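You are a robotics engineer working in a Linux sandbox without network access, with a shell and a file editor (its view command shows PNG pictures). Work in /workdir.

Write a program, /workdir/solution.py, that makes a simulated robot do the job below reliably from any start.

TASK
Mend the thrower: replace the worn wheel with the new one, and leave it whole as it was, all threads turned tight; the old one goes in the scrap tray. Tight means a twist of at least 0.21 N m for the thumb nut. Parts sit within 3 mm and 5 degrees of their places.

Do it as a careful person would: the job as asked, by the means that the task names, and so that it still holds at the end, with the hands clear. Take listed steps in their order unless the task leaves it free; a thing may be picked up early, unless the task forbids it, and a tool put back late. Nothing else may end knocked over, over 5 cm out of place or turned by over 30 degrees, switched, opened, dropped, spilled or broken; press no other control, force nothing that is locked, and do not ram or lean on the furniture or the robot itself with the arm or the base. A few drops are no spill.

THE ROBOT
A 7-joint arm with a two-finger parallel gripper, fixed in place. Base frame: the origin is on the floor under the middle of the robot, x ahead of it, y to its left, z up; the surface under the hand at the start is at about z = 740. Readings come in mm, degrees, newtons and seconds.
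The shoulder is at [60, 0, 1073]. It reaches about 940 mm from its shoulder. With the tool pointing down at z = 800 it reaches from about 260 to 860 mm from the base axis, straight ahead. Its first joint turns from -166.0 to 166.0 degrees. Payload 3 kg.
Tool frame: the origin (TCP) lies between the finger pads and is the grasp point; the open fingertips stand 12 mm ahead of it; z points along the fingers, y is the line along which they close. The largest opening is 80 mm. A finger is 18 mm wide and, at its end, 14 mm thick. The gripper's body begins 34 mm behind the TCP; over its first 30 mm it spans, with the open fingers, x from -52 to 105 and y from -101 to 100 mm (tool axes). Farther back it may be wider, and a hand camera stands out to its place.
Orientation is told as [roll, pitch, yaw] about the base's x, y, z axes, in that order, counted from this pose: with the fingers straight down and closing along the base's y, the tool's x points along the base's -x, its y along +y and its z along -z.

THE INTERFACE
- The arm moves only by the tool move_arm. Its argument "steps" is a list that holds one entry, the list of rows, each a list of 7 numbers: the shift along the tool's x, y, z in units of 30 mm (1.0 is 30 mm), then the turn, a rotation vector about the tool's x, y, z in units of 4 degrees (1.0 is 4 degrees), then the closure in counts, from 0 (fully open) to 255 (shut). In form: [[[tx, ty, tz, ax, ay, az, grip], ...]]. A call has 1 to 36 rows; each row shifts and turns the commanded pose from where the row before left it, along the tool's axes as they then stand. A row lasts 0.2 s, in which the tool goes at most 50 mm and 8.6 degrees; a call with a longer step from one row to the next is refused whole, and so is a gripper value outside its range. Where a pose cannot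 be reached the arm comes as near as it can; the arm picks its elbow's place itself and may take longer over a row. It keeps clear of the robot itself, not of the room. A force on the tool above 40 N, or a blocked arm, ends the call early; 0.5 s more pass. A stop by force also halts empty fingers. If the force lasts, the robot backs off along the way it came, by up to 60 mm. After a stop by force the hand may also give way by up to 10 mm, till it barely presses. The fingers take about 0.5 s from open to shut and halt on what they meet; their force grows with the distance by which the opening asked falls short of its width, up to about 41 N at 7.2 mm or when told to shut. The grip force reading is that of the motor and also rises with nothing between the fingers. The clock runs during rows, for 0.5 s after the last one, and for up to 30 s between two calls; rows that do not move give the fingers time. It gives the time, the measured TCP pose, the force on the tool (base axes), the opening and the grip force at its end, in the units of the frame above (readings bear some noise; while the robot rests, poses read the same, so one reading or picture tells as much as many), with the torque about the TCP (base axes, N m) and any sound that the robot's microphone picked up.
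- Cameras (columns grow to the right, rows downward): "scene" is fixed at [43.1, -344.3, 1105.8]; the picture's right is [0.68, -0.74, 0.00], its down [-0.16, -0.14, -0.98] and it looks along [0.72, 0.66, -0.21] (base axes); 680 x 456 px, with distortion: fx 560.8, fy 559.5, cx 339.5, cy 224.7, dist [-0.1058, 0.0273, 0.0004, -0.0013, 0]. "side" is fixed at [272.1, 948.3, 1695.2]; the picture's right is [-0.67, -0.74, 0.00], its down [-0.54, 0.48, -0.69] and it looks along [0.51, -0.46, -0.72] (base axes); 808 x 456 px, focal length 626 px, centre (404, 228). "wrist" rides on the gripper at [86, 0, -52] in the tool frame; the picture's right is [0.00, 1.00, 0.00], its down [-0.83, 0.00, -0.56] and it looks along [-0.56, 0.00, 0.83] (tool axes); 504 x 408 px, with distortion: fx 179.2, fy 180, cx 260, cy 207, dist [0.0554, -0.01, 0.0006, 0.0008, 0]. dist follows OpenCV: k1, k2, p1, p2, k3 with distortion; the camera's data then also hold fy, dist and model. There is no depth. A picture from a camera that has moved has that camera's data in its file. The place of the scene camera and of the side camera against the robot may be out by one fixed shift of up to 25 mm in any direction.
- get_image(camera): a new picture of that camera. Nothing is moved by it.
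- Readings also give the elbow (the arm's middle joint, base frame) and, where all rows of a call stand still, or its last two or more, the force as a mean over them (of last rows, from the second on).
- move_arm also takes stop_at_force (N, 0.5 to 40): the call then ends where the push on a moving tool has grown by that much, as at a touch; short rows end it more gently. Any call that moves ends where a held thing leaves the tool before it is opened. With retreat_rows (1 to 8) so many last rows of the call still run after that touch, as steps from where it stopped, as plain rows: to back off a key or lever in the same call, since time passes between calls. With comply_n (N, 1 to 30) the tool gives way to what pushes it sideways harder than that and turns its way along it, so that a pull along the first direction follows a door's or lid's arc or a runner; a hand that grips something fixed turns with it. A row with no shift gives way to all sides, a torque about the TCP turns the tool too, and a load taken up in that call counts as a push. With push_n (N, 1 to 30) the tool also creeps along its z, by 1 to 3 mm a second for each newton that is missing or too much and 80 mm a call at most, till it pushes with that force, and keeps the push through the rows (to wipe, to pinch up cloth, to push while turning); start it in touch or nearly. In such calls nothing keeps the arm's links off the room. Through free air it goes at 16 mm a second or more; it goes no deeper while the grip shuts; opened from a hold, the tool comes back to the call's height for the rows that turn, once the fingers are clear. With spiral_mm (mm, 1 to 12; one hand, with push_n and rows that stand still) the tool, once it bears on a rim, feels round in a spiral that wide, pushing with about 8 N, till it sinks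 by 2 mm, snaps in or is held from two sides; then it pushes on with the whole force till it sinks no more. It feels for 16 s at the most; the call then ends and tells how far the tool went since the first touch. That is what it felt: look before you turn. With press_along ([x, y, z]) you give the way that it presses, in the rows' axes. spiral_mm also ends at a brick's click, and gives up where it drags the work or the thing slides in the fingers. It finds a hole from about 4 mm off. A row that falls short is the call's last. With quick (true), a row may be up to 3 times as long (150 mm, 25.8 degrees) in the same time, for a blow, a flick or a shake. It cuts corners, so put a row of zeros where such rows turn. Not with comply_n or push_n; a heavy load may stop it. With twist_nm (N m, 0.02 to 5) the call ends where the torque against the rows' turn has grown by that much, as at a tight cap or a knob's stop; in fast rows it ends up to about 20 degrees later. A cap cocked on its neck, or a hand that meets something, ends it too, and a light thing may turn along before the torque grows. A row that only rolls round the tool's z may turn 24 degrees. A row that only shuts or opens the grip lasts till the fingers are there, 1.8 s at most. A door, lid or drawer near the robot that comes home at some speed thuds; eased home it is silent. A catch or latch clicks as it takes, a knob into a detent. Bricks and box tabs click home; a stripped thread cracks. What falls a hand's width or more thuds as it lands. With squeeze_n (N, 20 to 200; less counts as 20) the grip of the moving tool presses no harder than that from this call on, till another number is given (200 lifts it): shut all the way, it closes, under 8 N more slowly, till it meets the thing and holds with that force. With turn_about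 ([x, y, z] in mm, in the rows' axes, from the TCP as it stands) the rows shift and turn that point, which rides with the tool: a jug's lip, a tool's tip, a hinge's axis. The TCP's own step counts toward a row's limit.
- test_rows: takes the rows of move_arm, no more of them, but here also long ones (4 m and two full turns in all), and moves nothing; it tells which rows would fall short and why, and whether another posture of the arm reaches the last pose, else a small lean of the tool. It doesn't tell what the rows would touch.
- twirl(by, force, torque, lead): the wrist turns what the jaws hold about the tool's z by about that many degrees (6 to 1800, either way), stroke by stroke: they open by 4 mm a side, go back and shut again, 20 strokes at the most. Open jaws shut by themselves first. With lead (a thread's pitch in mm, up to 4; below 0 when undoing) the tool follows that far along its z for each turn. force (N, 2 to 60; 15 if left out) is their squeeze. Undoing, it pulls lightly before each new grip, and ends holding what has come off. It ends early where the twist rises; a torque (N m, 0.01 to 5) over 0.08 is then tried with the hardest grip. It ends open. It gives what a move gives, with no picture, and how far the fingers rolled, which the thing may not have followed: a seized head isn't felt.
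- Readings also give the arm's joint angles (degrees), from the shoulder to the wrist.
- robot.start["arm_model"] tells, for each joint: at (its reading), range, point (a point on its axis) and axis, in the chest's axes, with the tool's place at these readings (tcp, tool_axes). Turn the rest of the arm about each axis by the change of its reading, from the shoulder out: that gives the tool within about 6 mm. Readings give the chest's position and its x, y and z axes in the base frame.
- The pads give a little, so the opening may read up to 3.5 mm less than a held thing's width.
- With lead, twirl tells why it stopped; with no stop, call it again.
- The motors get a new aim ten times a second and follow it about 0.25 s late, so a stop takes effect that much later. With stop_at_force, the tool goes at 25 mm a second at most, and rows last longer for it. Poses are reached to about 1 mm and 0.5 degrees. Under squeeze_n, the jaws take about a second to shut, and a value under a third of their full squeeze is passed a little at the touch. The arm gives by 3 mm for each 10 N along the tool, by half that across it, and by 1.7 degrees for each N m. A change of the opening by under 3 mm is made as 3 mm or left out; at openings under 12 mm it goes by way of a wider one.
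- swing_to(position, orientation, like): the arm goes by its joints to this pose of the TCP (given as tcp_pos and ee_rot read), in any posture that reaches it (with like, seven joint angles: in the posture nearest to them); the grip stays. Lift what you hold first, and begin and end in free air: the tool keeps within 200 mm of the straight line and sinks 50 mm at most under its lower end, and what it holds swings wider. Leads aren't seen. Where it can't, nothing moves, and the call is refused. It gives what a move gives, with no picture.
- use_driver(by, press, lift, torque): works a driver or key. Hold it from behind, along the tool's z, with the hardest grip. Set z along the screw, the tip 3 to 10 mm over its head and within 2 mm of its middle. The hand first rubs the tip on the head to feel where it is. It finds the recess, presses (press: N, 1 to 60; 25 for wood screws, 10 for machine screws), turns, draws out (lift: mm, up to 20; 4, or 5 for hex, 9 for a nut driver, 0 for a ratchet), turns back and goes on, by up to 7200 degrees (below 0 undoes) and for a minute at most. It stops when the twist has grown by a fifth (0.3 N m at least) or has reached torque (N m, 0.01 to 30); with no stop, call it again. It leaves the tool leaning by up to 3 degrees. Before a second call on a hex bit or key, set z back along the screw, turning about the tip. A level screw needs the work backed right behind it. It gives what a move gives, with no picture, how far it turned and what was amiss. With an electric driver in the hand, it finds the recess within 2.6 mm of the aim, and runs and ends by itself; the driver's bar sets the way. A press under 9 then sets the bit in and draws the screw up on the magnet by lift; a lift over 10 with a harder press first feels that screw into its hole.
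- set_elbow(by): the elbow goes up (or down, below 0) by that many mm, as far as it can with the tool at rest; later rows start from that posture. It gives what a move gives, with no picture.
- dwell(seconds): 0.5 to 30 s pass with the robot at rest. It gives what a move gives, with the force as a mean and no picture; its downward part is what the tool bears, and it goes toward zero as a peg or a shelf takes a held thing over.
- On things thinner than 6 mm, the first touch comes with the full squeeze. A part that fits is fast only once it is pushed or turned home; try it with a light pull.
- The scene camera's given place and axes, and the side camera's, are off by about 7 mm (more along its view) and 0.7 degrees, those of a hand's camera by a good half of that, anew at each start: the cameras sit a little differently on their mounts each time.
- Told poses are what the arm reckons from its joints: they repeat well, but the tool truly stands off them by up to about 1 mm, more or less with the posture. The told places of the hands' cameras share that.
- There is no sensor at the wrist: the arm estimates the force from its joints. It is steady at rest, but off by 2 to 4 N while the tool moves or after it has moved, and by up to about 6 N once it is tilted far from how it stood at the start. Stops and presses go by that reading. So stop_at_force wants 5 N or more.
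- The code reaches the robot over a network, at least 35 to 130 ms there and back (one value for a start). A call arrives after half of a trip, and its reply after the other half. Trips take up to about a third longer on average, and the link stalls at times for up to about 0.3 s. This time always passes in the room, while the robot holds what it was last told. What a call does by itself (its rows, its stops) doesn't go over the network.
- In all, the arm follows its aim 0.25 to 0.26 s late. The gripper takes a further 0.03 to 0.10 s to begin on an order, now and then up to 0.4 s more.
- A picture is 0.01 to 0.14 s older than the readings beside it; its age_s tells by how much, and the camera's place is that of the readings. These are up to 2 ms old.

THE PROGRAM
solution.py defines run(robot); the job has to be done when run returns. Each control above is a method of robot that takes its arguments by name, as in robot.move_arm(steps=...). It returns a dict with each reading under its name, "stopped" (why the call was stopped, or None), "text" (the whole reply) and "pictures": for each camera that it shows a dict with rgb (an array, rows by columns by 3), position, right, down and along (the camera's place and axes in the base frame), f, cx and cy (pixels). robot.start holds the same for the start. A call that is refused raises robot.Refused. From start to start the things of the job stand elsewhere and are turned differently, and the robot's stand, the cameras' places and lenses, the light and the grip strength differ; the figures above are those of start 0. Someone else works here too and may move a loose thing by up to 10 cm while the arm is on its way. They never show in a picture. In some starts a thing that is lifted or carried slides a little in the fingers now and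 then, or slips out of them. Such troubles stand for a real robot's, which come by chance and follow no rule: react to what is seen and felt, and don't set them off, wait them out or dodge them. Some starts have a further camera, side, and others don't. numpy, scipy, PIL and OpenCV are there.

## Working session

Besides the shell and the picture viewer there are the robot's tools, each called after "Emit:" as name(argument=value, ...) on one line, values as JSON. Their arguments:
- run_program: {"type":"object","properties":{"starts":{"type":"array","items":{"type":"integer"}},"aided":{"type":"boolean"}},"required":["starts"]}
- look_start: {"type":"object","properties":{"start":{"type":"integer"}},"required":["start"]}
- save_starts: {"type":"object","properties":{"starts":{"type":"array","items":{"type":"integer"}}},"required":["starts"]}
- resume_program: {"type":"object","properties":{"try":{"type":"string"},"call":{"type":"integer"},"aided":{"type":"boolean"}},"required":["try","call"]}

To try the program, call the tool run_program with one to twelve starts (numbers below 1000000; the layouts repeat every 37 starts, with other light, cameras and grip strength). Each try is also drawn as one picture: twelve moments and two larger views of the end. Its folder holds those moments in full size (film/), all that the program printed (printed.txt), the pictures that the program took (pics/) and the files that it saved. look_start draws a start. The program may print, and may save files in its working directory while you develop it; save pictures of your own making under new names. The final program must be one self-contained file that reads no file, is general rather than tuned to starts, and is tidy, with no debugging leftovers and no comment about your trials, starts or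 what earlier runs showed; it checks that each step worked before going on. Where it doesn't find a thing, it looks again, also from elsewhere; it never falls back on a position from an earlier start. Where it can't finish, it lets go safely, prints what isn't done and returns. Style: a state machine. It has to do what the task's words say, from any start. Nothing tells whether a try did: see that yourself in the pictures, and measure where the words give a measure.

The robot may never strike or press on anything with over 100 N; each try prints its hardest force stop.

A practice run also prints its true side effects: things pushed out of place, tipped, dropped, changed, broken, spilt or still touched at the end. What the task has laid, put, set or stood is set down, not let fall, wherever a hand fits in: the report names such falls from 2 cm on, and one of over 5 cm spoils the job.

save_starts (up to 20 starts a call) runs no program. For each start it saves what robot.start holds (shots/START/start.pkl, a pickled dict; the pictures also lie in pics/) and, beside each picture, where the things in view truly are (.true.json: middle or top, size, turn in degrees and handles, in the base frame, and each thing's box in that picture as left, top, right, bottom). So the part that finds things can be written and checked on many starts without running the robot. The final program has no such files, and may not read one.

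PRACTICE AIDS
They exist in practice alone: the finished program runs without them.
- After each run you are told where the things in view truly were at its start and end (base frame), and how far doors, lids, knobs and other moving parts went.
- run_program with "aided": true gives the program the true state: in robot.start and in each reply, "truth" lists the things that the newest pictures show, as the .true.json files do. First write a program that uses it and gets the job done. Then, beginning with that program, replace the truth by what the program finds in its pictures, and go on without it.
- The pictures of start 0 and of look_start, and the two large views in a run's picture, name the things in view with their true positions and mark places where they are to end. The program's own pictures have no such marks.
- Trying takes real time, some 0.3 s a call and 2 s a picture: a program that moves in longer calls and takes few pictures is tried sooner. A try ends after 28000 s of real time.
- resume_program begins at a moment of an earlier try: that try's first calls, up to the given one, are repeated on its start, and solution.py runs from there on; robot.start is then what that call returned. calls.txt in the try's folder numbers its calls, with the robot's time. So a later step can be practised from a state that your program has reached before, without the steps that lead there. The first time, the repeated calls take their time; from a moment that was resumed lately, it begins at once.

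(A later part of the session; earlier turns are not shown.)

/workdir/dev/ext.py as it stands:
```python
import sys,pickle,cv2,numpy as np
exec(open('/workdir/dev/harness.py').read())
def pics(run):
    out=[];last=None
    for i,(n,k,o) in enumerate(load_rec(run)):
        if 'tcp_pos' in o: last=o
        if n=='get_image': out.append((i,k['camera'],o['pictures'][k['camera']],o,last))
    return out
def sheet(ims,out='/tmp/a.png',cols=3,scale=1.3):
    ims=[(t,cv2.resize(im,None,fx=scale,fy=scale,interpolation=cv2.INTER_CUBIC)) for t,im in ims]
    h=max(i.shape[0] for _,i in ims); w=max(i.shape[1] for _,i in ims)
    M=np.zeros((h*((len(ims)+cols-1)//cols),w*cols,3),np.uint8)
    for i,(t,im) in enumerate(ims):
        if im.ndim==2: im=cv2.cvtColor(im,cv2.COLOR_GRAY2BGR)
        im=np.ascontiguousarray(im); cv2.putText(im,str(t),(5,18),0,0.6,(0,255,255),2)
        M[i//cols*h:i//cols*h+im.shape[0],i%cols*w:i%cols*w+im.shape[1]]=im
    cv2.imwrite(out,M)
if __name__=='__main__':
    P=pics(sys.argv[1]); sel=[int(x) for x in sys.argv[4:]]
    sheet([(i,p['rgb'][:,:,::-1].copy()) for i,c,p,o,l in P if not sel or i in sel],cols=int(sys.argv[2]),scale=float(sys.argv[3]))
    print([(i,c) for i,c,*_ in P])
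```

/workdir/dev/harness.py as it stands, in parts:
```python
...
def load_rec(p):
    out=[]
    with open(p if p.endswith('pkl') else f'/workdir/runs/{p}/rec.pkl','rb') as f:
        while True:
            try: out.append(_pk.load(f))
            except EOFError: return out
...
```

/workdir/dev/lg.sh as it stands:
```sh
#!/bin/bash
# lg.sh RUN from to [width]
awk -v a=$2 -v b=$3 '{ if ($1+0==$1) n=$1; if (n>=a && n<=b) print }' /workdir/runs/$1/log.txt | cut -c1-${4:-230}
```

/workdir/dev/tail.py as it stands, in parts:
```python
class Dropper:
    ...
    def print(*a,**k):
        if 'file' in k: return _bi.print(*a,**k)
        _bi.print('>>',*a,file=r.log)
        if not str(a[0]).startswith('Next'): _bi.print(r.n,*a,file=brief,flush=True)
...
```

```bash
cd /workdir/dev; ./lg.sh 028_start165 150 190 260; python - <<'E'
from ext import load_rec
R=load_rec('028_start165')
for i in (170,171,172,173,174):
    n,k,o=R[i]
    print(i,n,len(k.get('steps',[[]])[0]),o.get('text','')[:1200]); print()
E
```

```text
150 undo_nuts/put_aside/park/set_down/set_gap 489.9 1 p 494.6 190.9 757.1 r 0.0 49.9 109.9 F 2.3 2.0 0.6 Mz -0.09 op 40.5 0.1 sque=200  
151 undo_nuts/put_aside/park/set_down/rise 491.1 3 p 494.6 190.7 782.1 r -0.1 49.9 109.9 F 1.6 0.7 -0.9 Mz -0.16 op 40.5 0.2  
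152 undo_nuts/put_aside/park/set_down 492.1 2 p 494.2 190.8 821.4 r 0.0 49.8 109.9 F 1.3 0.1 -1.2 Mz -0.23 op 46.4 0.0  
153 search/look_down_on/look_from/travel/cross/glide 497.5 24 p 523.9 196.6 978.7 r 0.0 -0.2 23.0 F -0.8 0.7 0.2 Mz 0.06 op 80.0 0.0  
154 _aside/locate/search/look_down_on/look_from/look PIC thumb nut [496.0, 198.0, 753.0] y-24 t65
155 side/locate/examine/look_from/travel/cross/glide 499.4 4 p 559.4 228.4 917.7 r -0.1 0.2 24.7 F -0.3 0.9 -0.2 Mz 0.13 op 80.0 0.0  
156 e/locate/examine/look_from/travel/approach/creep 503.6 18 p 559.8 228.1 829.9 r -0.1 0.2 24.7 F 0.3 0.7 1.1 Mz 0.19 op 80.0 0.0 stop=12.0  
157 ndo_nuts/put_aside/locate/examine/look_from/look PIC 
158 side/locate/examine/look_from/travel/cross/glide 507.3 15 p 478.6 224.1 917.8 r 0.0 -0.1 -55.5 F 0.2 0.5 0.2 Mz -0.04 op 80.0 0.0  
159 e/locate/examine/look_from/travel/approach/creep 511.5 18 p 478.5 223.7 829.4 r 0.0 -0.1 -55.4 F 0.4 1.1 0.7 Mz 0.14 op 80.0 0.0 stop=12.0  
160 ndo_nuts/put_aside/locate/examine/look_from/look PIC 
161 side/locate/examine/look_from/travel/cross/glide 518.5 31 p 522.4 186.4 917.1 r -0.1 -0.1 154.7 F 0.6 0.7 -0.4 Mz 0.09 op 80.0 0.1  
162 e/locate/examine/look_from/travel/approach/creep 522.7 18 p 522.5 186.1 828.9 r 0.0 -0.1 154.6 F -0.6 0.8 0.0 Mz 0.11 op 80.0 0.1 stop=12.0  
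163 ndo_nuts/put_aside/locate/examine/look_from/look PIC 
>> The thumb nut is found somewhere else, tilted by 65 degrees.
164 undo_nuts/put_aside/pick_up/travel/cross/glide 527.2 12 p 496.1 194.2 916.8 r -0.1 -15.0 114.3 F -0.6 1.6 0.9 Mz 0.07 op 46.0 0.1  
165 ndo_nuts/put_aside/pick_up/travel/approach/creep 531.6 19 p 497.0 193.9 821.9 r 0.0 -14.9 114.3 F -0.3 1.0 1.7 Mz 0.12 op 46.0 0.0 stop=12.0  
166 undo_nuts/put_aside/pick_up/sees/look PIC 
167 undo_nuts/put_aside/pick_up/take/approach/creep 532.6 1 p 497.8 191.6 822.1 r -0.1 -14.9 114.3 F 0.1 0.8 0.7 Mz 0.1 op 46.0 0.1 stop=12.0  
168 undo_nuts/put_aside/pick_up/take/approach/creep 535.8 13 p 497.7 191.6 757.9 r -0.1 -14.9 114.3 F -0.3 0.9 1.1 Mz 0.24 op 46.0 0.0 stop=12.0  
169 undo_nuts/put_aside/pick_up/take/set_gap 536.8 1 p 497.6 191.6 757.9 r -0.1 -14.9 114.3 F -0.3 0.9 1.2 Mz 0.24 op 28.3 41.0 sque=200  
170 undo_nuts/put_aside/pick_up/lift/approach/creep 538.2 4 p 497.6 191.6 772.7 r -0.1 -14.9 114.3 F 0.4 0.9 0.6 Mz -0.03 op 28.3 40.9 stop=20  
171 undo_nuts/put_aside/park/travel/cross/glide 545.7 34 p 534.3 210.2 917.1 r -0.3 49.9 -100.3 F -0.5 2.7 0.9 Mz 0.1 op 28.3 41.8  
172 undo_nuts/put_aside/park/travel/approach/creep 549.1 16 p 533.1 213.2 852.9 r 0.3 49.7 -100.3 F 0.2 1.8 1.6 Mz 0.31 op 28.3 41.4 stop=12.0  
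>> That did not work: the arm was at the end of its reach.
>> Next: undo the thumb nuts.
173 recover/park/travel/cross/glide 553.6 19 p 535.2 210.9 917.2 r 0.0 49.7 -100.1 F -0.1 3.0 0.5 Mz 0.16 op 28.3 40.9  
174 recover/park/travel/approach/creep 557.4 16 p 533.9 213.0 843.5 r -0.4 49.3 -101.4 F -0.4 1.1 1.7 Mz 0.16 op 28.3 40.3 stop=12.0  
>> That did not work: the arm was at the end of its reach.
>> Next: undo the thumb nuts.
175 recover/park/travel/cross/glide 561.9 19 p 534.0 210.8 917.5 r 0.3 50.1 -99.7 F -0.4 2.8 1.8 Mz 0.2 op 28.3 40.8  
176 recover/park/travel/approach/creep 565.1 16 p 533.1 212.4 858.4 r 0.4 49.7 -100.5 F -0.5 1.7 1.6 Mz 0.26 op 28.3 41.0 stop=12.0  
>> That did not work: the arm was at the end of its reach.
>> Next: undo the thumb nuts.
177 recover/park/travel/cross/glide 569.4 18 p 534.3 211.2 917.7 r 0.1 50.1 -99.9 F -0.1 3.2 1.2 Mz 0.17 op 28.3 40.9  
178 recover/park/travel/approach/creep 572.6 16 p 534.0 213.5 858.1 r -0.3 49.6 -100.7 F -1.5 2.0 2.4 Mz 0.18 op 28.3 41.4 stop=12.0  
>> That did not work: the arm was at the end of its reach.
>> Next: undo the thumb nuts.
179 recover/park/travel/cross/glide 577.0 18 p 533.5 210.4 918.4 r 0.6 50.1 -99.6 F -0.2 2.6 0.2 Mz 0.21 op 28.3 41.1  
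180 recover/park/travel/approach/creep 580.6 16 p 533.4 212.2 849.0 r 0.3 49.9 -100.7 F -0.7 3.1 1.7 Mz 0.25 op 28.3 41.5 stop=12.0  
>> That did not work: the arm was at the end of its reach.
>> Next: undo the thumb nuts.
181 recover/park/travel/cross/glide 585.3 20 p 534.1 211.5 918.1 r 0.1 49.8 -100.0 F 0.0 2.5 1.2 Mz 0.08 op 28.3 41.0  
182 recover/park/travel/approach/creep 588.9 16 p 532.9 213.4 848.7 r -0.3 49.4 -100.7 F -0.4 1.9 1.4 Mz 0.21 op 28.3 40.6 stop=12.0  
>> That did not work: the arm was at the end of its reach.
>> Next: undo the thumb nuts.
183 recover/park/travel/cross/glide 593.4 19 p 535.4 210.7 917.2 r 0.3 50.1 -100.0 F -0.8 2.3 1.1 Mz 0.15 op 28.3 40.9  
184 recover/park/travel/approach/creep 597.1 16 p 533.9 213.3 843.7 r 0.7 49.3 -100.2 F -0.9 2.1 1.2 Mz 0.22 op 28.3 40.6 stop=12.0  
>> That did not work: the arm was at the end of its reach.
185 give_up/recover/park/travel/cross/glide 601.7 19 p 535.5 210.4 917.2 r -0.4 50.2 -100.6 F 1.3 2.8 0.8 Mz 0.29 op 28.3 40.9  
186 give_up/recover/park/travel/approach/creep 605.3 16 p 534.3 212.5 848.0 r -0.3 50.1 -101.1 F -0.8 3.1 1.9 Mz 0.24 op 28.3 41.2 stop=12.0  
187 give_up/touch_down/creep 609.9 36 p 532.9 214.4 801.6 r 0.0 49.5 -101.9 F 0.1 3.2 1.4 Mz 0.28 op 28.3 41.0 stop=7.0  
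>> Not done: undo the thumb nuts; lift the hood off; have the thumb nuts at hand; tell which wheel is worn; pull the shaft cap off; take the spacer off; put the worn wheel in the scrap tray; fit the new wheel; put the spacer back; press the shaft cap on; put t
>> thrower (array([724.71, 300.8 , 855.6 ]), -0.19) mount [-1.33 -4.82  4.56 -0.19 -0.18  0.06] clock [533. 214. 802.] 187
170 move_arm 4 clock: 538.2
tcp_pos: [497.6, 191.6, 772.7]
ee_rot: [-0.1, -14.9, 114.3]
wrist_force: [0.4, 0.9, 0.6]
moment: [-0.21, 0.04, -0.03]
opening: 28.3
grasp_force: 40.9
joint angles: [-12.6, 29.1, 30.4, 138.9, 1.5, 17.8, -100.9]
elbow: [280.0, -6.0, 1314.1]
joints allow a turn about the tool's z of: [260.0, -150.0]
chest position: [-0.0, -0.1, 1073.1]
chest axes: [[1.0, 0.0, 0.0], [0.0, 1.0, 0.0], [0.0, 0.0, 1.0]]

171 move_arm 34 clock: 545.7
tcp_pos: [534.3, 210.2, 917.1]
ee_rot: [-0.3, 49.9, -100.3]
wrist_force: [-0.5, 2.7, 0.9]
moment: [-0.39, -0.12, 0.1]
opening: 28.3
grasp_force: 41.8
joint angles: [-76.9, 92.6, 78.7, 138.9, -78.6, 38.0, -208.5]
elbow: [210.0, -288.9, 1042.9]
joints allow a turn about the tool's z of: [360.0, 0.0]
chest position: [-0.0, -0.1, 1073.1]
chest axes: [[1.0, -0.0001, 0.0], [0.0001, 1.0, 0.0], [0.0, 0.0, 1.0]]

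172 move_arm 16 clock: 549.1
tcp_pos: [533.1, 213.2, 852.9]
ee_rot: [0.3, 49.7, -100.3]
wrist_force: [0.2, 1.8, 1.6]
moment: [-0.26, 0.13, 0.31]
opening: 28.3
grasp_force: 41.4
joint angles: [-76.7, 99.1, 71.2, 136.2, -88.2, 37.5, -209.1]
elbow: [206.9, -281.9, 997.0]
out of reach, approached as far as the arm can: row 14 (row 14: joint 2, 7 at its end (1 is at the shoulder); short by 6.0 mm and 1.0 degrees)
joints allow a turn about the tool's z of: [330.0, 0.0]
chest position: [-0.0, -0.1, 1073.1]
chest axes: [[1.0, 0.0, 0.0], [0.0, 1.0, 0.0], [0.0, 0.0, 1.0]]

173 move_arm 19 clock: 553.6
tcp_pos: [535.2, 210.9, 917.2]
ee_rot: [0.0, 49.7, -100.1]
wrist_force: [-0.1, 3.0, 0.5]
moment: [-0.37, 0.06, 0.16]
opening: 28.3
grasp_force: 40.9
joint angles: [-76.4, 90.5, 78.4, 138.9, -77.3, 36.3, -208.8]
elbow: [213.0, -288.0, 1054.1]
joints allow a turn about the tool's z of: [360.0, 0.0]
chest position: [0.1, -0.1, 1073.1]
chest axes: [[1.0, -0.0001, -0.0001], [0.0001, 1.0, -0.0001], [0.0001, 0.0001, 1.0]]

174 move_arm 16 clock: 557.4
tcp_pos: [533.9, 213.0, 843.5]
ee_rot: [-0.4, 49.3, -101.4]
wrist_force: [-0.4, 1.1, 1.7]
moment: [-0.27, -0.13, 0.16]
opening: 28.3
grasp_force: 40.3
joint angles: [-76.2, 99.0, 70.2, 135.6, -89.0, 36.8, -208.4]
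elbow: [209.1, -280.0, 995.9]
out of reach, approached as far as the arm can: row 16 (row 16: joint 2, 7 at its end (1 is at the shoulder); short by 6.0 mm and 1.0 degrees)
joints allow a turn about the tool's z of: [330.0, 0.0]
chest position: [-0.0, -0.1, 1073.1]
chest axes: [[1.0, 0.0, 0.0], [0.0, 1.0, 0.0], [0.0, 0.0, 1.0]]
```

```bash
cd /workdir/dev; ./lg.sh 028_start169 445 565 220 | grep -v "examine/look_from/travel\|approach/creep.*stop=12.0  $"; python - <<'E'
from ext import load_rec
R=load_rec('028_start169')
for i in (559,560,561):
    n,k,o=R[i]
    print(i,n,len(k.get('steps',[[]])[0]),o.get('text','')[:1200]); print()
E
```

```text
445 ew_on/start_nut/fetch/pick_up/travel/cross/glide 1105.7 30 p 535.7 208.2 917.1 r -0.2 15.1 140.2 F 0.1 -1.2 -0.5 Mz 0.06 op 46.2 0.0  
447 _nuts/screw_on/start_nut/fetch/pick_up/sees/look PIC thumb nut [781.0, 228.0, 867.0] y52 t0
449 ts/screw_on/start_nut/fetch/pick_up/take/set_gap 1115.1 1 p 536.1 208.2 757.2 r -0.2 15.1 140.1 F -0.4 -1.1 -0.4 Mz 0.12 op 28.6 37.8 sque=200  
450 w_on/start_nut/fetch/pick_up/lift/approach/creep 1116.5 4 p 536.0 208.3 772.1 r -0.2 15.1 140.1 F -0.6 0.0 -1.1 Mz -0.17 op 28.6 38.0 stop=20  
>> INJECTED nut [606. 255. 917.]
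451 _on/start_nut/bring_over_seat/travel/cross/glide 1120.4 21 p 606.4 254.6 916.7 r -0.1 15.0 163.7 F -1.7 0.0 -0.5 Mz 0.09 op 0.0 27.5 stopped: the held thing left the tool 
>> That did not work: the arm was stopped: the held thing left the tool.
>> Next: turn the thumb nuts tight.
452 recover/free_hand/set_gap 1121.4 1 p 606.4 254.6 916.7 r -0.1 15.0 163.7 F -1.7 0.1 -0.5 Mz 0.09 op 13.9 0.0 sque=200  
453 recover/free_hand/rise 1122.1 1 p 606.4 254.6 916.7 r -0.1 15.0 163.7 F -1.7 0.1 -0.5 Mz 0.09 op 13.9 0.1  
454 search/look_down_on/look_from/travel/cross/glide 1126.4 18 p 633.1 267.2 977.4 r 0.1 0.2 25.3 F -1.7 -1.3 -1.6 Mz -0.11 op 79.9 0.1  
455 ick_up/locate/search/look_down_on/look_from/look PIC thumb nut [620.0, 262.0, 752.0] y-9 t180
457 _nut/fetch/pick_up/locate/examine/look_from/look PIC 
460 _nut/fetch/pick_up/locate/examine/look_from/look PIC 
463 _nut/fetch/pick_up/locate/examine/look_from/look PIC 
>> The thumb nut is found somewhere else, tilted by 180 degrees.
>> The hood has to come off again: the hand cannot get at the thumb nut.
>> Next: undo the thumb nuts.
464 undo_nuts/unscrew/take_nut/travel/cross/glide 1154.3 32 p 781.0 227.2 917.0 r -0.1 0.1 -79.7 F -0.6 -0.4 -2.0 Mz 0.02 op 43.9 0.0  
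467 undo_nuts/unscrew/take_nut/take/set_gap 1158.9 1 p 780.9 227.8 872.8 r 0.0 0.1 -79.6 F 1.0 -0.6 0.9 Mz 0.13 op 28.2 38.0 sque=200  
468 undo_nuts/unscrew/stroke 1162.7 16 p 780.8 227.8 873.6 r -0.2 0.1 -146.4 F -0.9 -1.1 -5.3 Mz 0.13 op 28.2 38.1 sque=200  
469 undo_nuts/unscrew/stroke 1170.6 33 p 780.8 227.7 874.2 r 0.1 0.2 -146.1 F -2.4 -1.6 -6.8 Mz 0.06 op 28.2 37.9 sque=200  
470 undo_nuts/unscrew/stroke 1178.5 33 p 780.8 227.9 875.9 r -0.1 0.1 -146.4 F -3.4 -1.8 -7.2 Mz -0.11 op 28.2 38.3 sque=200  
471 undo_nuts/unscrew/stroke 1186.5 33 p 780.7 227.7 876.9 r 0.1 0.1 -146.2 F -2.7 -1.5 -5.5 Mz 0.0 op 28.2 38.3 sque=200  
472 undo_nuts/unscrew/stroke 1194.4 33 p 781.0 227.9 877.0 r 0.2 0.0 -146.1 F -1.4 0.7 -6.5 Mz 0.09 op 28.2 38.6 sque=200  
473 undo_nuts/unscrew/stroke 1202.2 33 p 780.9 227.8 877.5 r -0.2 0.1 -146.4 F -2.0 -0.3 -8.2 Mz 0.12 op 28.2 38.0 sque=200  
474 undo_nuts/unscrew/stroke 1210.1 33 p 780.8 227.7 879.2 r 0.0 0.1 -146.2 F -2.2 -0.1 -7.4 Mz 0.06 op 28.2 38.2 sque=200  
475 undo_nuts/unscrew/stroke 1218.3 33 p 781.2 227.8 881.9 r -0.1 0.1 -146.5 F -1.8 -1.4 -0.7 Mz 0.19 op 28.2 37.9 sque=200  
476 undo_nuts/unscrew/comes_up 1219.1 1 p 780.8 227.6 885.6 r -0.1 0.1 -146.5 F -2.0 -0.5 -1.6 Mz -0.09 op 28.2 38.4  
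477 undo_nuts/unscrew/comes_up 1219.9 1 p 781.0 227.7 890.0 r -0.1 0.1 -146.5 F -1.7 -0.3 -2.2 Mz -0.11 op 28.2 38.4  
478 undo_nuts/unscrew/lift_nut/lift/approach/creep 1221.2 4 p 781.0 227.4 905.7 r -0.1 0.1 -146.5 F -1.6 -0.7 -2.8 Mz -0.09 op 28.2 38.0 stop=20  
479 undo_nuts/put_aside/park/travel/cross/glide 1227.9 29 p 534.7 308.9 917.7 r -0.2 0.1 0.6 F -0.3 -0.8 -1.2 Mz 0.01 op 28.2 38.4  
481 undo_nuts/put_aside/park/look PIC thumb nut [535.0, 309.0, 831.0] y24 t0
482 undo_nuts/put_aside/park/set_down/creep 1234.8 12 p 534.6 309.0 777.2 r -0.2 0.1 0.1 F -0.7 1.0 0.5 Mz 0.24 op 28.2 37.9 stop=12.0  
483 do_nuts/put_aside/park/set_down/touch_down/creep 1237.7 12 p 535.4 309.6 758.2 r -0.2 0.1 0.1 F -1.4 0.2 0.4 Mz 0.16 op 28.2 38.1 stop=7.0 stopped in row 11: TOUCH 
484 undo_nuts/put_aside/park/set_down/set_gap 1238.4 1 p 534.3 308.9 758.4 r -0.2 0.1 0.1 F -1.0 -0.2 -1.0 Mz 0.19 op 40.1 0.1 sque=200  
485 undo_nuts/put_aside/park/set_down/rise 1239.6 3 p 535.0 309.2 783.6 r -0.1 0.1 0.1 F -1.3 -1.0 -2.8 Mz -0.07 op 40.1 0.0  
486 undo_nuts/put_aside/park/set_down 1240.5 2 p 534.3 308.7 822.6 r -0.1 0.1 0.1 F -1.0 -0.4 -1.0 Mz 0.0 op 46.2 0.1  
487 undo_nuts/put_aside/park/sees/look PIC thumb nut [535.0, 310.0, 752.0] y24 t0
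488 search/look_down_on/look_from/travel/cross/glide 1243.4 10 p 646.5 273.1 977.2 r 0.4 -0.1 24.9 F -2.0 0.4 0.2 Mz 0.04 op 79.9 0.1  
489 _aside/locate/search/look_down_on/look_from/look PIC 
491 ndo_nuts/put_aside/locate/examine/look_from/look PIC 
494 ndo_nuts/put_aside/locate/examine/look_from/look PIC 
497 ndo_nuts/put_aside/locate/examine/look_from/look PIC 
>> The thumb nut is found somewhere else, tilted by 180 degrees.
>> That has to wait until the hood is off: the hand cannot get at the thumb nut.
>> Next: lift the hood off.
498 t_hood/look_down_on/look_from/travel/cross/glide 1269.4 24 p 793.4 -161.9 975.9 r 0.3 0.2 -12.3 F -0.3 0.2 0.7 Mz -0.05 op 79.9 0.1  
499 lift_hood/look_down_on/look_from/look PIC 
500 lift_hood/take_hood/travel/cross/glide 1273.2 15 p 710.5 299.9 958.3 r 0.1 -0.1 89.8 F -0.8 -0.5 -1.3 Mz 0.14 op 40.1 0.1  
501 lift_hood/take_hood/look PIC 
502 lift_hood/take_hood/travel/cross/glide 1274.4 2 p 710.9 300.5 928.6 r 0.1 -0.1 89.6 F -0.8 0.5 -1.1 Mz 0.1 op 40.1 0.0  
504 lift_hood/take_hood/set_gap 1278.3 1 p 711.2 300.5 868.5 r 0.0 -0.1 89.7 F -2.5 -0.9 -0.1 Mz 0.17 op 15.0 37.4 sque=200  
505 lift_hood/take_hood/approach/creep 1283.3 22 p 711.1 300.1 973.9 r 0.2 -0.1 89.6 F 0.0 -0.6 -3.7 Mz -0.15 op 15.0 38.4 stop=25  
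506 lift_hood/park_hood/carry_hood/held_hood/look PIC 
507 ift_hood/park_hood/carry_hood/travel/cross/glide 1288.7 22 p 750.2 -155.9 973.9 r -0.1 0.1 89.8 F -1.4 0.0 -3.4 Mz 0.01 op 15.0 37.8  
509 lift_hood/park_hood/carry_hood/held_hood/look PIC blue hood [765.0, -156.0, 839.0] y-90 t0
510 ift_hood/park_hood/carry_hood/travel/cross/glide 1294.9 3 p 749.7 -154.6 844.9 r -0.3 -0.2 90.3 F -1.5 -0.3 -1.5 Mz 0.01 op 15.0 38.0  
511 lift_hood/park_hood/touch_down/creep 1297.8 12 p 750.6 -155.3 826.1 r -0.2 -0.2 90.3 F -1.3 -0.2 -3.5 Mz 0.05 op 15.0 37.8 stop=7.0 stopped in row 12: TOUCH 
512 lift_hood/park_hood/release_hood/set_gap 1298.8 1 p 750.7 -155.3 826.2 r -0.2 -0.3 90.3 F -1.7 -0.8 -1.5 Mz 0.03 op 40.1 0.1 sque=200  
513 lift_hood/park_hood/release_hood/rise 1299.9 3 p 750.1 -155.4 850.3 r -0.2 -0.3 90.3 F -1.2 -0.6 -1.4 Mz -0.06 op 40.1 0.1  
514 lift_hood/park_hood/release_hood/rise 1301.1 3 p 749.8 -155.9 916.0 r -0.2 -0.3 90.3 F -2.3 0.5 -2.5 Mz -0.1 op 40.1 0.1  
515 lift_hood/park_hood/release_hood/look PIC 
>> Next: have the thumb nuts at hand.
516 search/look_down_on/look_from/travel/cross/glide 1304.7 14 p 645.7 274.1 961.0 r 0.0 0.1 25.0 F -0.5 -0.7 -1.3 Mz 0.15 op 79.9 0.1  
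517 _aside/locate/search/look_down_on/look_from/look PIC shaft cap [700.0, 243.0, 839.0] y-170 t0
520 her_nuts/put_aside/locate/examine/look_from/look PIC 
523 her_nuts/put_aside/locate/examine/look_from/look PIC 
526 her_nuts/put_aside/locate/examine/look_from/look PIC 
>> The thumb nut is found somewhere else, tilted by 180 degrees.
527 gather_nuts/put_aside/pick_up/travel/cross/glide 1333.5 25 p 619.4 261.1 900.8 r 0.2 -15.0 0.0 F -0.8 -0.6 -0.2 Mz 0.17 op 45.9 0.1  
529 gather_nuts/put_aside/pick_up/sees/look PIC 
532 gather_nuts/put_aside/pick_up/take/set_gap 1342.5 1 p 617.7 261.4 757.5 r 0.1 -14.9 0.1 F -1.3 -1.0 0.6 Mz 0.2 op 28.2 37.8 sque=200  
533 ather_nuts/put_aside/pick_up/lift/approach/creep 1343.9 4 p 617.6 261.6 772.6 r 0.2 -14.9 0.1 F -2.5 -1.2 -2.0 Mz -0.14 op 28.2 38.1 stop=20  
534 gather_nuts/put_aside/park/travel/cross/glide 1351.1 32 p 515.1 168.8 899.9 r 0.2 49.9 130.2 F -2.0 0.0 -0.1 Mz 0.05 op 28.2 38.4  
536 gather_nuts/put_aside/park/look PIC thumb nut [517.0, 166.0, 835.0] y110 t115
537 gather_nuts/put_aside/park/set_down/creep 1357.4 12 p 514.8 169.5 779.9 r 0.2 49.8 130.2 F -2.6 -0.5 2.3 Mz 0.22 op 28.2 37.9 stop=12.0  
538 er_nuts/put_aside/park/set_down/touch_down/creep 1360.1 12 p 514.6 169.3 762.0 r 0.2 49.8 130.2 F -2.7 -0.1 1.4 Mz 0.27 op 28.2 37.9 stop=7.0 stopped in row 10: TOUCH 
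539 gather_nuts/put_aside/park/set_down/set_gap 1361.0 1 p 514.7 169.3 762.0 r 0.2 49.8 130.2 F -2.1 -0.2 0.6 Mz 0.29 op 40.5 0.1 sque=200  
540 gather_nuts/put_aside/park/set_down/rise 1362.2 3 p 514.8 168.9 787.1 r 0.2 49.8 130.2 F -2.7 0.3 -0.8 Mz -0.02 op 40.5 0.0  
541 gather_nuts/put_aside/park/set_down 1363.1 2 p 514.4 168.8 827.0 r 0.2 49.7 130.2 F -1.0 -0.1 -0.7 Mz -0.25 op 46.2 0.1  
542 search/look_down_on/look_from/travel/cross/glide 1368.9 26 p 545.3 175.3 961.2 r 0.1 0.0 19.7 F -2.1 0.4 -1.6 Mz -0.1 op 79.9 0.0  
543 _aside/locate/search/look_down_on/look_from/look PIC thumb nut [507.0, 179.0, 753.0] y-29 t65
546 her_nuts/put_aside/locate/examine/look_from/look PIC 
549 her_nuts/put_aside/locate/examine/look_from/look PIC 
552 her_nuts/put_aside/locate/examine/look_from/look PIC 
>> The thumb nut is found somewhere else, tilted by 65 degrees.
553 gather_nuts/put_aside/pick_up/travel/cross/glide 1397.5 10 p 508.9 174.0 901.1 r 0.1 -15.0 130.5 F -1.6 0.0 -1.8 Mz 0.02 op 45.9 0.1  
555 gather_nuts/put_aside/pick_up/sees/look PIC 
558 gather_nuts/put_aside/pick_up/take/set_gap 1406.3 1 p 510.7 172.0 758.4 r 0.1 -15.0 130.5 F -2.9 -0.2 0.4 Mz 0.12 op 28.6 38.0 sque=200  
559 ather_nuts/put_aside/pick_up/lift/approach/creep 1407.7 4 p 510.5 171.9 773.3 r 0.1 -15.0 130.5 F -1.6 -0.3 -2.1 Mz -0.21 op 28.6 38.0 stop=20  
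560 gather_nuts/put_aside/park/travel/cross/glide 1414.9 32 p 554.0 211.1 902.1 r 0.0 49.5 -100.8 F -1.1 -0.7 -0.3 Mz -0.14 op 28.6 38.4  
>> That did not work: the arm was at the end of its reach.
>> Next: have the thumb nuts at hand.
562 recover/park/travel/cross/glide 1420.1 17 p 553.9 211.5 901.8 r -0.1 50.0 -100.8 F -0.5 -2.3 -1.8 Mz -0.02 op 28.6 38.0  
>> That did not work: the arm was at the end of its reach.
>> Next: have the thumb nuts at hand.
564 recover/park/travel/cross/glide 1425.4 18 p 554.4 210.7 901.5 r -0.2 49.4 -100.6 F -1.7 -0.7 0.3 Mz -0.08 op 28.6 37.6  
>> That did not work: the arm was at the end of its reach.
>> Next: have the thumb nuts at hand.
559 move_arm 4 clock: 1407.7
tcp_pos: [510.5, 171.9, 773.3]
ee_rot: [0.1, -15.0, 130.5]
wrist_force: [-1.6, -0.3, -2.1]
moment: [-0.12, -0.11, -0.21]
opening: 28.6
grasp_force: 38.0
joint angles: [-0.5, 27.1, 17.9, 134.8, 12.6, 26.2, -126.1]
elbow: [274.1, 23.2, 1319.0]
joints allow a turn about the tool's z of: [270.0, -130.0]
chest position: [0.0, -0.0, 1073.0]
chest axes: [[1.0, 0.0, 0.0], [0.0, 1.0, 0.0], [0.0, 0.0, 1.0]]

560 move_arm 32 clock: 1414.9
tcp_pos: [554.0, 211.1, 902.1]
ee_rot: [0.0, 49.5, -100.8]
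wrist_force: [-1.1, -0.7, -0.3]
moment: [0.1, -0.32, -0.14]
opening: 28.6
grasp_force: 38.4
joint angles: [-75.4, 98.5, 78.6, 135.0, -82.9, 42.1, -208.3]
elbow: [216.0, -280.1, 1010.1]
joints allow a turn about the tool's z of: [360.0, 0.0]
chest position: [0.0, -0.0, 1073.0]
chest axes: [[1.0, 0.0, 0.0], [0.0, 1.0, 0.0], [0.0, 0.0, 1.0]]

561 move_arm 13 clock: 1415.9
tcp_pos: [553.7, 211.3, 896.8]
ee_rot: [0.0, 49.5, -100.8]
wrist_force: [-0.9, -0.2, -0.5]
moment: [-0.1, -0.23, 0.01]
opening: 28.6
grasp_force: 38.2
joint angles: [-75.4, 98.6, 78.0, 134.8, -83.2, 41.7, -208.5]
elbow: [216.0, -280.0, 1009.1]
out of reach, approached as far as the arm can: row 2 (row 2: joint 2, 7 at its end (1 is at the shoulder); short by 6.0 mm and 1.0 degrees)
joints allow a turn about the tool's z of: [360.0, 0.0]
chest position: [0.0, -0.0, 1073.0]
chest axes: [[1.0, 0.0, 0.0], [0.0, 1.0, 0.0], [0.0, 0.0, 1.0]]
```

```bash
cd /workdir/dev; ./lg.sh 028_start171 160 200 260; ./lg.sh 028_start168 112 160 240
```

```text
160 fit_wheel/leave_on_seat/rise 406.8 3 p 650.2 241.3 860.2 r 0.2 -0.2 -17.6 F -0.8 0.5 1.6 Mz 0.0 op 12.1 0.0  
>> Next: put the spacer back.
161 fit_spacer/fetch/pick_up/travel/cross/glide 410.0 12 p 445.9 387.3 901.3 r 0.0 -0.2 0.0 F -0.5 -0.2 0.6 Mz 0.08 op 41.1 0.0  
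162 fit_spacer/fetch/pick_up/travel/approach/creep 414.1 17 p 446.2 387.3 817.8 r 0.0 -0.2 0.0 F -1.7 1.0 0.9 Mz -0.04 op 41.1 0.0 stop=12.0  
163 fit_spacer/fetch/pick_up/sees/look PIC new wheel [650.0, 243.0, 809.0] y-149 t0
164 fit_spacer/fetch/pick_up/take/approach/creep 415.2 1 p 447.2 387.4 818.0 r -0.1 -0.2 0.0 F -1.2 0.2 1.2 Mz -0.12 op 41.1 0.0 stop=12.0  
165 fit_spacer/fetch/pick_up/take/approach/creep 418.6 14 p 447.6 387.5 753.7 r -0.1 -0.2 -0.1 F -2.0 0.1 1.2 Mz 0.08 op 41.1 0.1 stop=12.0  
166 fit_spacer/fetch/pick_up/take/set_gap 419.6 1 p 447.5 387.5 753.7 r -0.1 -0.2 -0.1 F -1.8 0.0 1.4 Mz 0.07 op 22.9 43.9 sque=200  
167 fit_spacer/fetch/pick_up/lift/approach/creep 421.1 4 p 447.1 386.7 768.3 r -0.1 -0.1 0.0 F -2.0 0.5 0.8 Mz -0.17 op 22.9 44.3 stop=20  
168 fit_spacer/bring_over_seat/travel/cross/glide 425.5 19 p 651.1 241.2 901.1 r 0.0 0.0 -0.5 F -0.4 0.9 1.0 Mz 0.12 op 22.9 43.8  
169 fit_spacer/bring_over_seat/travel/approach/creep 427.3 6 p 650.9 241.1 874.7 r 0.0 0.0 -0.5 F -0.4 0.1 1.1 Mz 0.09 op 22.9 44.1 stop=12.0  
>> INJECTED spacer [651. 241. 854.]
170 fit_spacer/slip_on/touch_down/creep 431.2 18 p 651.0 241.3 854.0 r -0.1 0.0 -0.5 F -0.9 0.6 1.3 Mz 0.08 op 0.0 33.9 stop=7.0 stopped: the held thing left the tool 
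>> That did not work: the arm was stopped: the held thing left the tool.
>> Next: put the spacer back.
171 recover/free_hand/set_gap 432.2 1 p 650.9 241.3 853.9 r -0.1 0.0 -0.5 F -0.8 0.7 1.4 Mz 0.09 op 14.1 0.0 sque=200  
172 recover/free_hand/rise 433.6 4 p 650.5 241.5 902.0 r 0.0 0.0 -0.5 F -0.9 0.3 0.2 Mz 0.06 op 14.1 0.1  
173 search/look_down_on/look_from/travel/cross/glide 435.1 4 p 678.9 252.3 961.1 r 0.0 0.0 22.3 F -1.4 2.1 1.7 Mz -0.12 op 79.9 0.0  
174 ick_up/locate/search/look_down_on/look_from/look PIC brass spacer [650.0, 243.0, 827.0] y-89 t0
175 search/look_down_on/look_from/travel/cross/glide 437.5 5 p 549.3 200.1 961.2 r 0.0 -0.1 22.1 F -0.7 0.3 0.8 Mz -0.03 op 79.9 0.2  
176 ick_up/locate/search/look_down_on/look_from/look PIC 
177 search/look_down_on/look_from/travel/cross/glide 440.2 8 p 700.2 385.1 960.6 r 0.0 -0.1 31.0 F -0.6 -0.9 2.0 Mz -0.08 op 79.9 0.1  
178 ick_up/locate/search/look_down_on/look_from/look PIC 
179 search/look_down_on/look_from/travel/cross/glide 442.9 8 p 786.8 172.8 961.0 r 0.2 0.2 13.4 F -1.0 -0.9 2.1 Mz 0.03 op 79.9 0.0  
180 ick_up/locate/search/look_down_on/look_from/look PIC 
181 search/look_down_on/look_from/travel/cross/glide 445.4 6 p 702.7 311.8 961.2 r 0.0 0.0 25.8 F -0.6 0.7 1.7 Mz 0.04 op 79.9 0.0  
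182 ick_up/locate/search/look_down_on/look_from/look PIC 
183 search/look_down_on/look_from/travel/cross/glide 448.2 8 p 480.9 214.5 961.4 r 0.0 0.0 26.7 F -1.6 0.7 0.8 Mz -0.05 op 79.9 0.0  
184 ick_up/locate/search/look_down_on/look_from/look PIC 
185 search/look_down_on/look_from/travel/cross/glide 451.4 10 p 784.5 273.8 961.2 r 0.3 0.2 20.6 F -1.6 0.0 1.4 Mz 0.01 op 79.9 0.0  
186 ick_up/locate/search/look_down_on/look_from/look PIC 
187 search/look_down_on/look_from/travel/cross/glide 454.4 9 p 643.1 41.2 960.9 r 0.2 0.1 4.4 F -1.1 -0.5 1.1 Mz -0.01 op 79.9 0.2  
188 ick_up/locate/search/look_down_on/look_from/look PIC 
189 search/look_down_on/look_from/travel/cross/glide 457.1 7 p 843.2 38.3 961.0 r -0.1 -0.1 2.6 F -1.1 0.2 1.8 Mz -0.02 op 79.9 0.0  
190 ick_up/locate/search/look_down_on/look_from/look PIC 
191 search/look_down_on/look_from/travel/cross/glide 461.6 18 p 476.4 473.1 959.9 r -0.3 -0.1 48.6 F -1.4 1.0 0.1 Mz -0.11 op 79.9 0.1  
192 ick_up/locate/search/look_down_on/look_from/look PIC 
193 search/look_down_on/look_from/travel/cross/glide 464.1 7 p 645.8 535.4 960.3 r -0.1 0.2 42.5 F -0.8 0.9 1.8 Mz 0.0 op 79.9 0.1  
194 ick_up/locate/search/look_down_on/look_from/look PIC 
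195 search/look_down_on/look_from/travel/cross/glide 469.0 19 p 442.0 -31.4 961.5 r -0.2 -0.1 -4.6 F -0.2 0.8 1.3 Mz 0.04 op 79.9 0.0  
196 ick_up/locate/search/look_down_on/look_from/look PIC 
197 search/look_down_on/look_from/travel/cross/glide 471.4 7 p 579.9 -149.5 961.4 r 0.0 -0.1 -16.0 F -0.7 0.4 2.0 Mz -0.02 op 79.9 0.0  
198 ick_up/locate/search/look_down_on/look_from/look PIC 
>> That did not work: the spacer is nowhere to be seen.
>> Next: put the spacer back.
199 recover/free_hand/set_gap 472.4 1 p 579.8 -149.1 961.5 r 0.0 -0.2 -16.0 F -0.9 0.3 1.9 Mz -0.02 op 79.9 0.1 sque=200  
200 recover/free_hand/rise 473.3 1 p 579.8 -149.1 961.5 r 0.0 -0.2 -16.0 F -1.0 0.4 1.7 Mz -0.02 op 79.9 0.0  
112 take_spacer/take_off_shaft/travel/cross/glide 300.1 11 p 600.5 343.0 900.8 r 0.3 0.0 0.0 F -0.1 1.5 -1.2 Mz 0.08 op 40.9 0.0  
113 take_spacer/take_off_shaft/travel/approach/creep 302.1 7 p 600.6 343.4 865.9 r 0.3 -0.1 0.1 F 1.4 1.7 -2.0 Mz 0.11 op 40.9 0.0 stop=12.0  
114 take_spacer/take_off_shaft/take/approach/creep 304.1 7 p 600.6 342.9 836.3 r 0.3 0.0 0.1 F 2.1 -1.6 0.3 Mz 0.17 op 40.9 0.1 stop=12.0  
115 take_spacer/take_off_shaft/take/set_gap 305.1 1 p 600.6 342.9 836.2 r 0.3 0.0 0.1 F 1.9 -1.7 0.3 Mz 0.18 op 22.9 44.0 sque=200  
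116 take_spacer/take_off_shaft/lift/rise 306.8 6 p 600.5 343.1 851.0 r 0.3 0.0 0.1 F 0.2 -0.7 -2.2 Mz -0.15 op 22.9 43.8  
117 take_spacer/take_off_shaft/rise 307.8 2 p 600.3 343.2 870.2 r -0.1 0.1 0.1 F 0.3 -1.4 -2.6 Mz -0.16 op 22.9 44.0  
>> INJECTED spacer [518. 330. 901.]
118 take_spacer/put_aside/park/travel/cross/glide 311.2 14 p 518.1 329.5 900.9 r -0.1 0.0 20.0 F 1.0 -2.3 0.7 Mz 0.04 op 0.0 34.2 stopped: the held thing left the tool 
>> That did not work: the arm was stopped: the held thing left the tool.
>> Next: take the spacer off.
119 recover/free_hand/set_gap 312.2 1 p 518.1 329.5 900.9 r -0.1 0.0 20.0 F 0.9 -2.4 0.7 Mz 0.02 op 13.9 0.0 sque=200  
120 recover/free_hand/rise 313.0 1 p 518.1 329.5 900.9 r -0.1 0.0 20.0 F 1.0 -2.3 0.8 Mz 0.02 op 13.9 0.1  
121 search/look_down_on/look_from/travel/cross/glide 314.1 3 p 542.6 346.9 961.6 r -0.1 -0.2 35.7 F -0.6 -0.6 0.3 Mz -0.07 op 79.5 0.0  
122 _aside/locate/search/look_down_on/look_from/look PIC brass spacer [548.0, 333.0, 786.0] y-78 t0
123 side/locate/examine/look_from/travel/cross/glide 316.1 4 p 604.5 374.1 900.5 r 0.1 0.2 34.8 F -0.3 0.6 -1.1 Mz 0.09 op 79.5 0.2  
124 e/locate/examine/look_from/travel/approach/creep 317.9 6 p 605.2 372.9 872.2 r 0.1 0.2 34.8 F 1.1 -0.2 -0.9 Mz 0.16 op 79.5 0.2 stop=12.0  
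125 e_spacer/put_aside/locate/examine/look_from/look PIC 
126 side/locate/examine/look_from/travel/cross/glide 321.2 13 p 526.3 354.6 901.1 r -0.1 -0.3 -45.6 F -0.9 -1.1 -0.5 Mz 0.04 op 79.5 0.1  
127 e/locate/examine/look_from/travel/approach/creep 323.6 9 p 526.1 355.1 857.7 r -0.1 -0.3 -45.5 F 0.2 -0.9 0.3 Mz 0.16 op 79.5 0.0 stop=12.0  
128 e_spacer/put_aside/locate/examine/look_from/look PIC 
129 side/locate/examine/look_from/travel/cross/glide 330.3 30 p 575.7 325.2 900.8 r 0.1 0.1 164.6 F -0.9 -0.5 0.1 Mz 0.14 op 79.5 0.2  
130 e/locate/examine/look_from/travel/approach/creep 332.1 6 p 576.1 325.4 872.0 r 0.1 0.1 164.5 F 1.3 0.2 -1.0 Mz 0.19 op 79.5 0.0 stop=12.0  
131 e_spacer/put_aside/locate/examine/look_from/look PIC 
>> The spacer is found somewhere else, tilted by 0 degrees.
132 take_spacer/put_aside/pick_up/travel/cross/glide 334.9 6 p 548.6 334.0 901.6 r -0.3 15.3 179.9 F -0.1 -1.4 -1.3 Mz 0.06 op 40.5 0.0  
133 e_spacer/put_aside/pick_up/travel/approach/creep 337.1 8 p 549.2 333.6 863.3 r -0.2 15.3 179.8 F 0.9 1.6 1.3 Mz 0.11 op 40.5 0.1 stop=12.0  
134 take_spacer/put_aside/pick_up/sees/look PIC 
135 ake_spacer/put_aside/pick_up/take/approach/creep 338.1 1 p 549.1 333.7 863.1 r -0.3 15.3 179.8 F 0.5 1.7 1.5 Mz 0.13 op 40.5 0.1 stop=12.0  
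136 ake_spacer/put_aside/pick_up/take/approach/creep 341.4 14 p 548.7 333.8 798.2 r -0.2 15.2 179.8 F 2.7 -0.2 -1.2 Mz 0.21 op 40.5 0.1 stop=12.0  
137 take_spacer/put_aside/pick_up/take/set_gap 342.4 1 p 548.7 333.7 798.1 r -0.2 15.2 179.8 F 2.6 -0.3 -1.3 Mz 0.2 op 22.3 43.7 sque=200  
138 ake_spacer/put_aside/pick_up/lift/approach/creep 343.8 4 p 548.7 334.0 812.8 r -0.2 15.3 179.8 F 1.1 -0.2 0.0 Mz -0.06 op 22.3 43.6 stop=20  
139 take_spacer/put_aside/park/travel/cross/glide 347.0 13 p 396.4 310.8 901.0 r 0.2 15.1 150.0 F 2.4 0.1 -1.0 Mz -0.04 op 22.3 43.7  
140 take_spacer/put_aside/park/travel/approach/creep 350.4 14 p 395.6 310.7 831.2 r 0.2 15.1 150.1 F 1.7 0.4 1.3 Mz 0.08 op 22.3 44.4 stop=12.0  
141 take_spacer/put_aside/park/look PIC brass spacer [395.0, 311.0, 820.0] y-107 t0
142 take_spacer/put_aside/park/set_down/creep 353.5 12 p 396.3 309.8 774.3 r 0.2 15.1 150.1 F -0.5 0.5 0.3 Mz 0.11 op 22.3 43.8 stop=12.0  
143 _spacer/put_aside/park/set_down/touch_down/creep 355.9 12 p 396.6 310.2 756.2 r 0.2 15.1 150.1 F 1.9 0.5 0.0 Mz 0.08 op 22.3 44.3 stop=7.0 stopped in row 10: the force on the tool passed its limit at 40 N (the readings are from after th
144 take_spacer/put_aside/park/set_down/set_gap 356.9 1 p 396.7 310.1 756.1 r 0.2 15.1 150.1 F 1.6 -0.2 0.0 Mz 0.13 op 35.2 0.0 sque=200  
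145 take_spacer/put_aside/park/set_down/rise 358.1 3 p 396.9 310.8 780.7 r 0.2 15.1 150.1 F 0.6 -0.4 -1.4 Mz -0.24 op 35.2 0.1  
146 take_spacer/put_aside/park/set_down 359.1 2 p 396.5 310.6 820.6 r 0.2 15.1 150.1 F 3.0 -0.4 -1.2 Mz -0.03 op 41.2 0.1  
147 take_spacer/put_aside/park/sees/look PIC brass spacer [398.0, 312.0, 744.0] y-107 t0
>> Next: put the worn wheel in the scrap tray.
148 scrap_wheel/take_off_shaft/travel/cross/glide 364.6 24 p 600.6 343.1 900.7 r 0.0 0.1 0.1 F -0.2 0.4 -0.5 Mz 0.05 op 73.3 0.0  
149 scrap_wheel/take_off_shaft/travel/approach/creep 367.3 11 p 601.1 342.9 846.5 r 0.0 0.1 0.2 F 1.1 1.1 1.0 Mz 0.22 op 73.3 0.1 stop=12.0  
150 scrap_wheel/take_off_shaft/take/approach/creep 369.3 7 p 600.8 343.4 816.5 r 0.0 0.0 0.2 F -0.5 -1.2 1.8 Mz 0.2 op 73.3 0.1 stop=12.0  
151 scrap_wheel/take_off_shaft/take/set_gap 370.8 1 p 600.8 343.2 816.6 r 0.0 0.0 0.2 F 0.7 -0.2 1.4 Mz 0.14 op 55.9 43.9 sque=200  
152 scrap_wheel/take_off_shaft/lift/rise 372.6 6 p 601.1 343.0 831.9 r 0.0 0.0 0.2 F 0.8 -1.0 -2.9 Mz -0.24 op 55.9 44.2  
153 scrap_wheel/take_off_shaft/rise 374.1 5 p 600.8 342.6 878.6 r 0.0 0.0 0.2 F 1.3 0.9 -2.0 Mz -0.14 op 55.9 43.9  
154 scrap_wheel/travel/cross/glide 378.9 21 p 715.8 -20.4 900.7 r 0.0 0.0 0.2 F -0.9 -0.8 -0.3 Mz 0.13 op 55.9 44.0  
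155 scrap_wheel/look PIC worn wheel [715.0, -20.0, 893.0] y-90 t0; tennis ball [1010.0, -115.0, 776.0] y-90 t0
156 scrap_wheel/set_down/creep 384.4 24 p 716.1 -20.0 786.0 r 0.0 0.0 0.2 F -0.5 -0.1 -0.1 Mz 0.13 op 55.9 43.8 stop=12.0  
157 scrap_wheel/set_down/touch_down/creep 387.3 12 p 716.7 -20.3 765.7 r 0.0 0.0 0.2 F -0.7 -2.0 -0.3 Mz 0.24 op 55.9 43.8 stop=7.0 stopped in row 12: TOUCH 
158 scrap_wheel/set_down/set_gap 388.3 1 p 716.7 -20.3 765.7 r 0.1 0.0 0.2 F 0.0 -2.0 -1.0 Mz 0.23 op 68.0 0.1 sque=200  
159 scrap_wheel/set_down/rise 389.5 3 p 715.9 -20.9 790.6 r 0.1 0.0 0.2 F 0.4 -0.3 -1.6 Mz -0.1 op 68.0 0.1  
160 scrap_wheel/set_down 390.4 2 p 715.2 -20.3 830.1 r 0.1 0.0 0.2 F 2.9 -0.2 -2.0 Mz -0.11 op 74.0 0.0  
```

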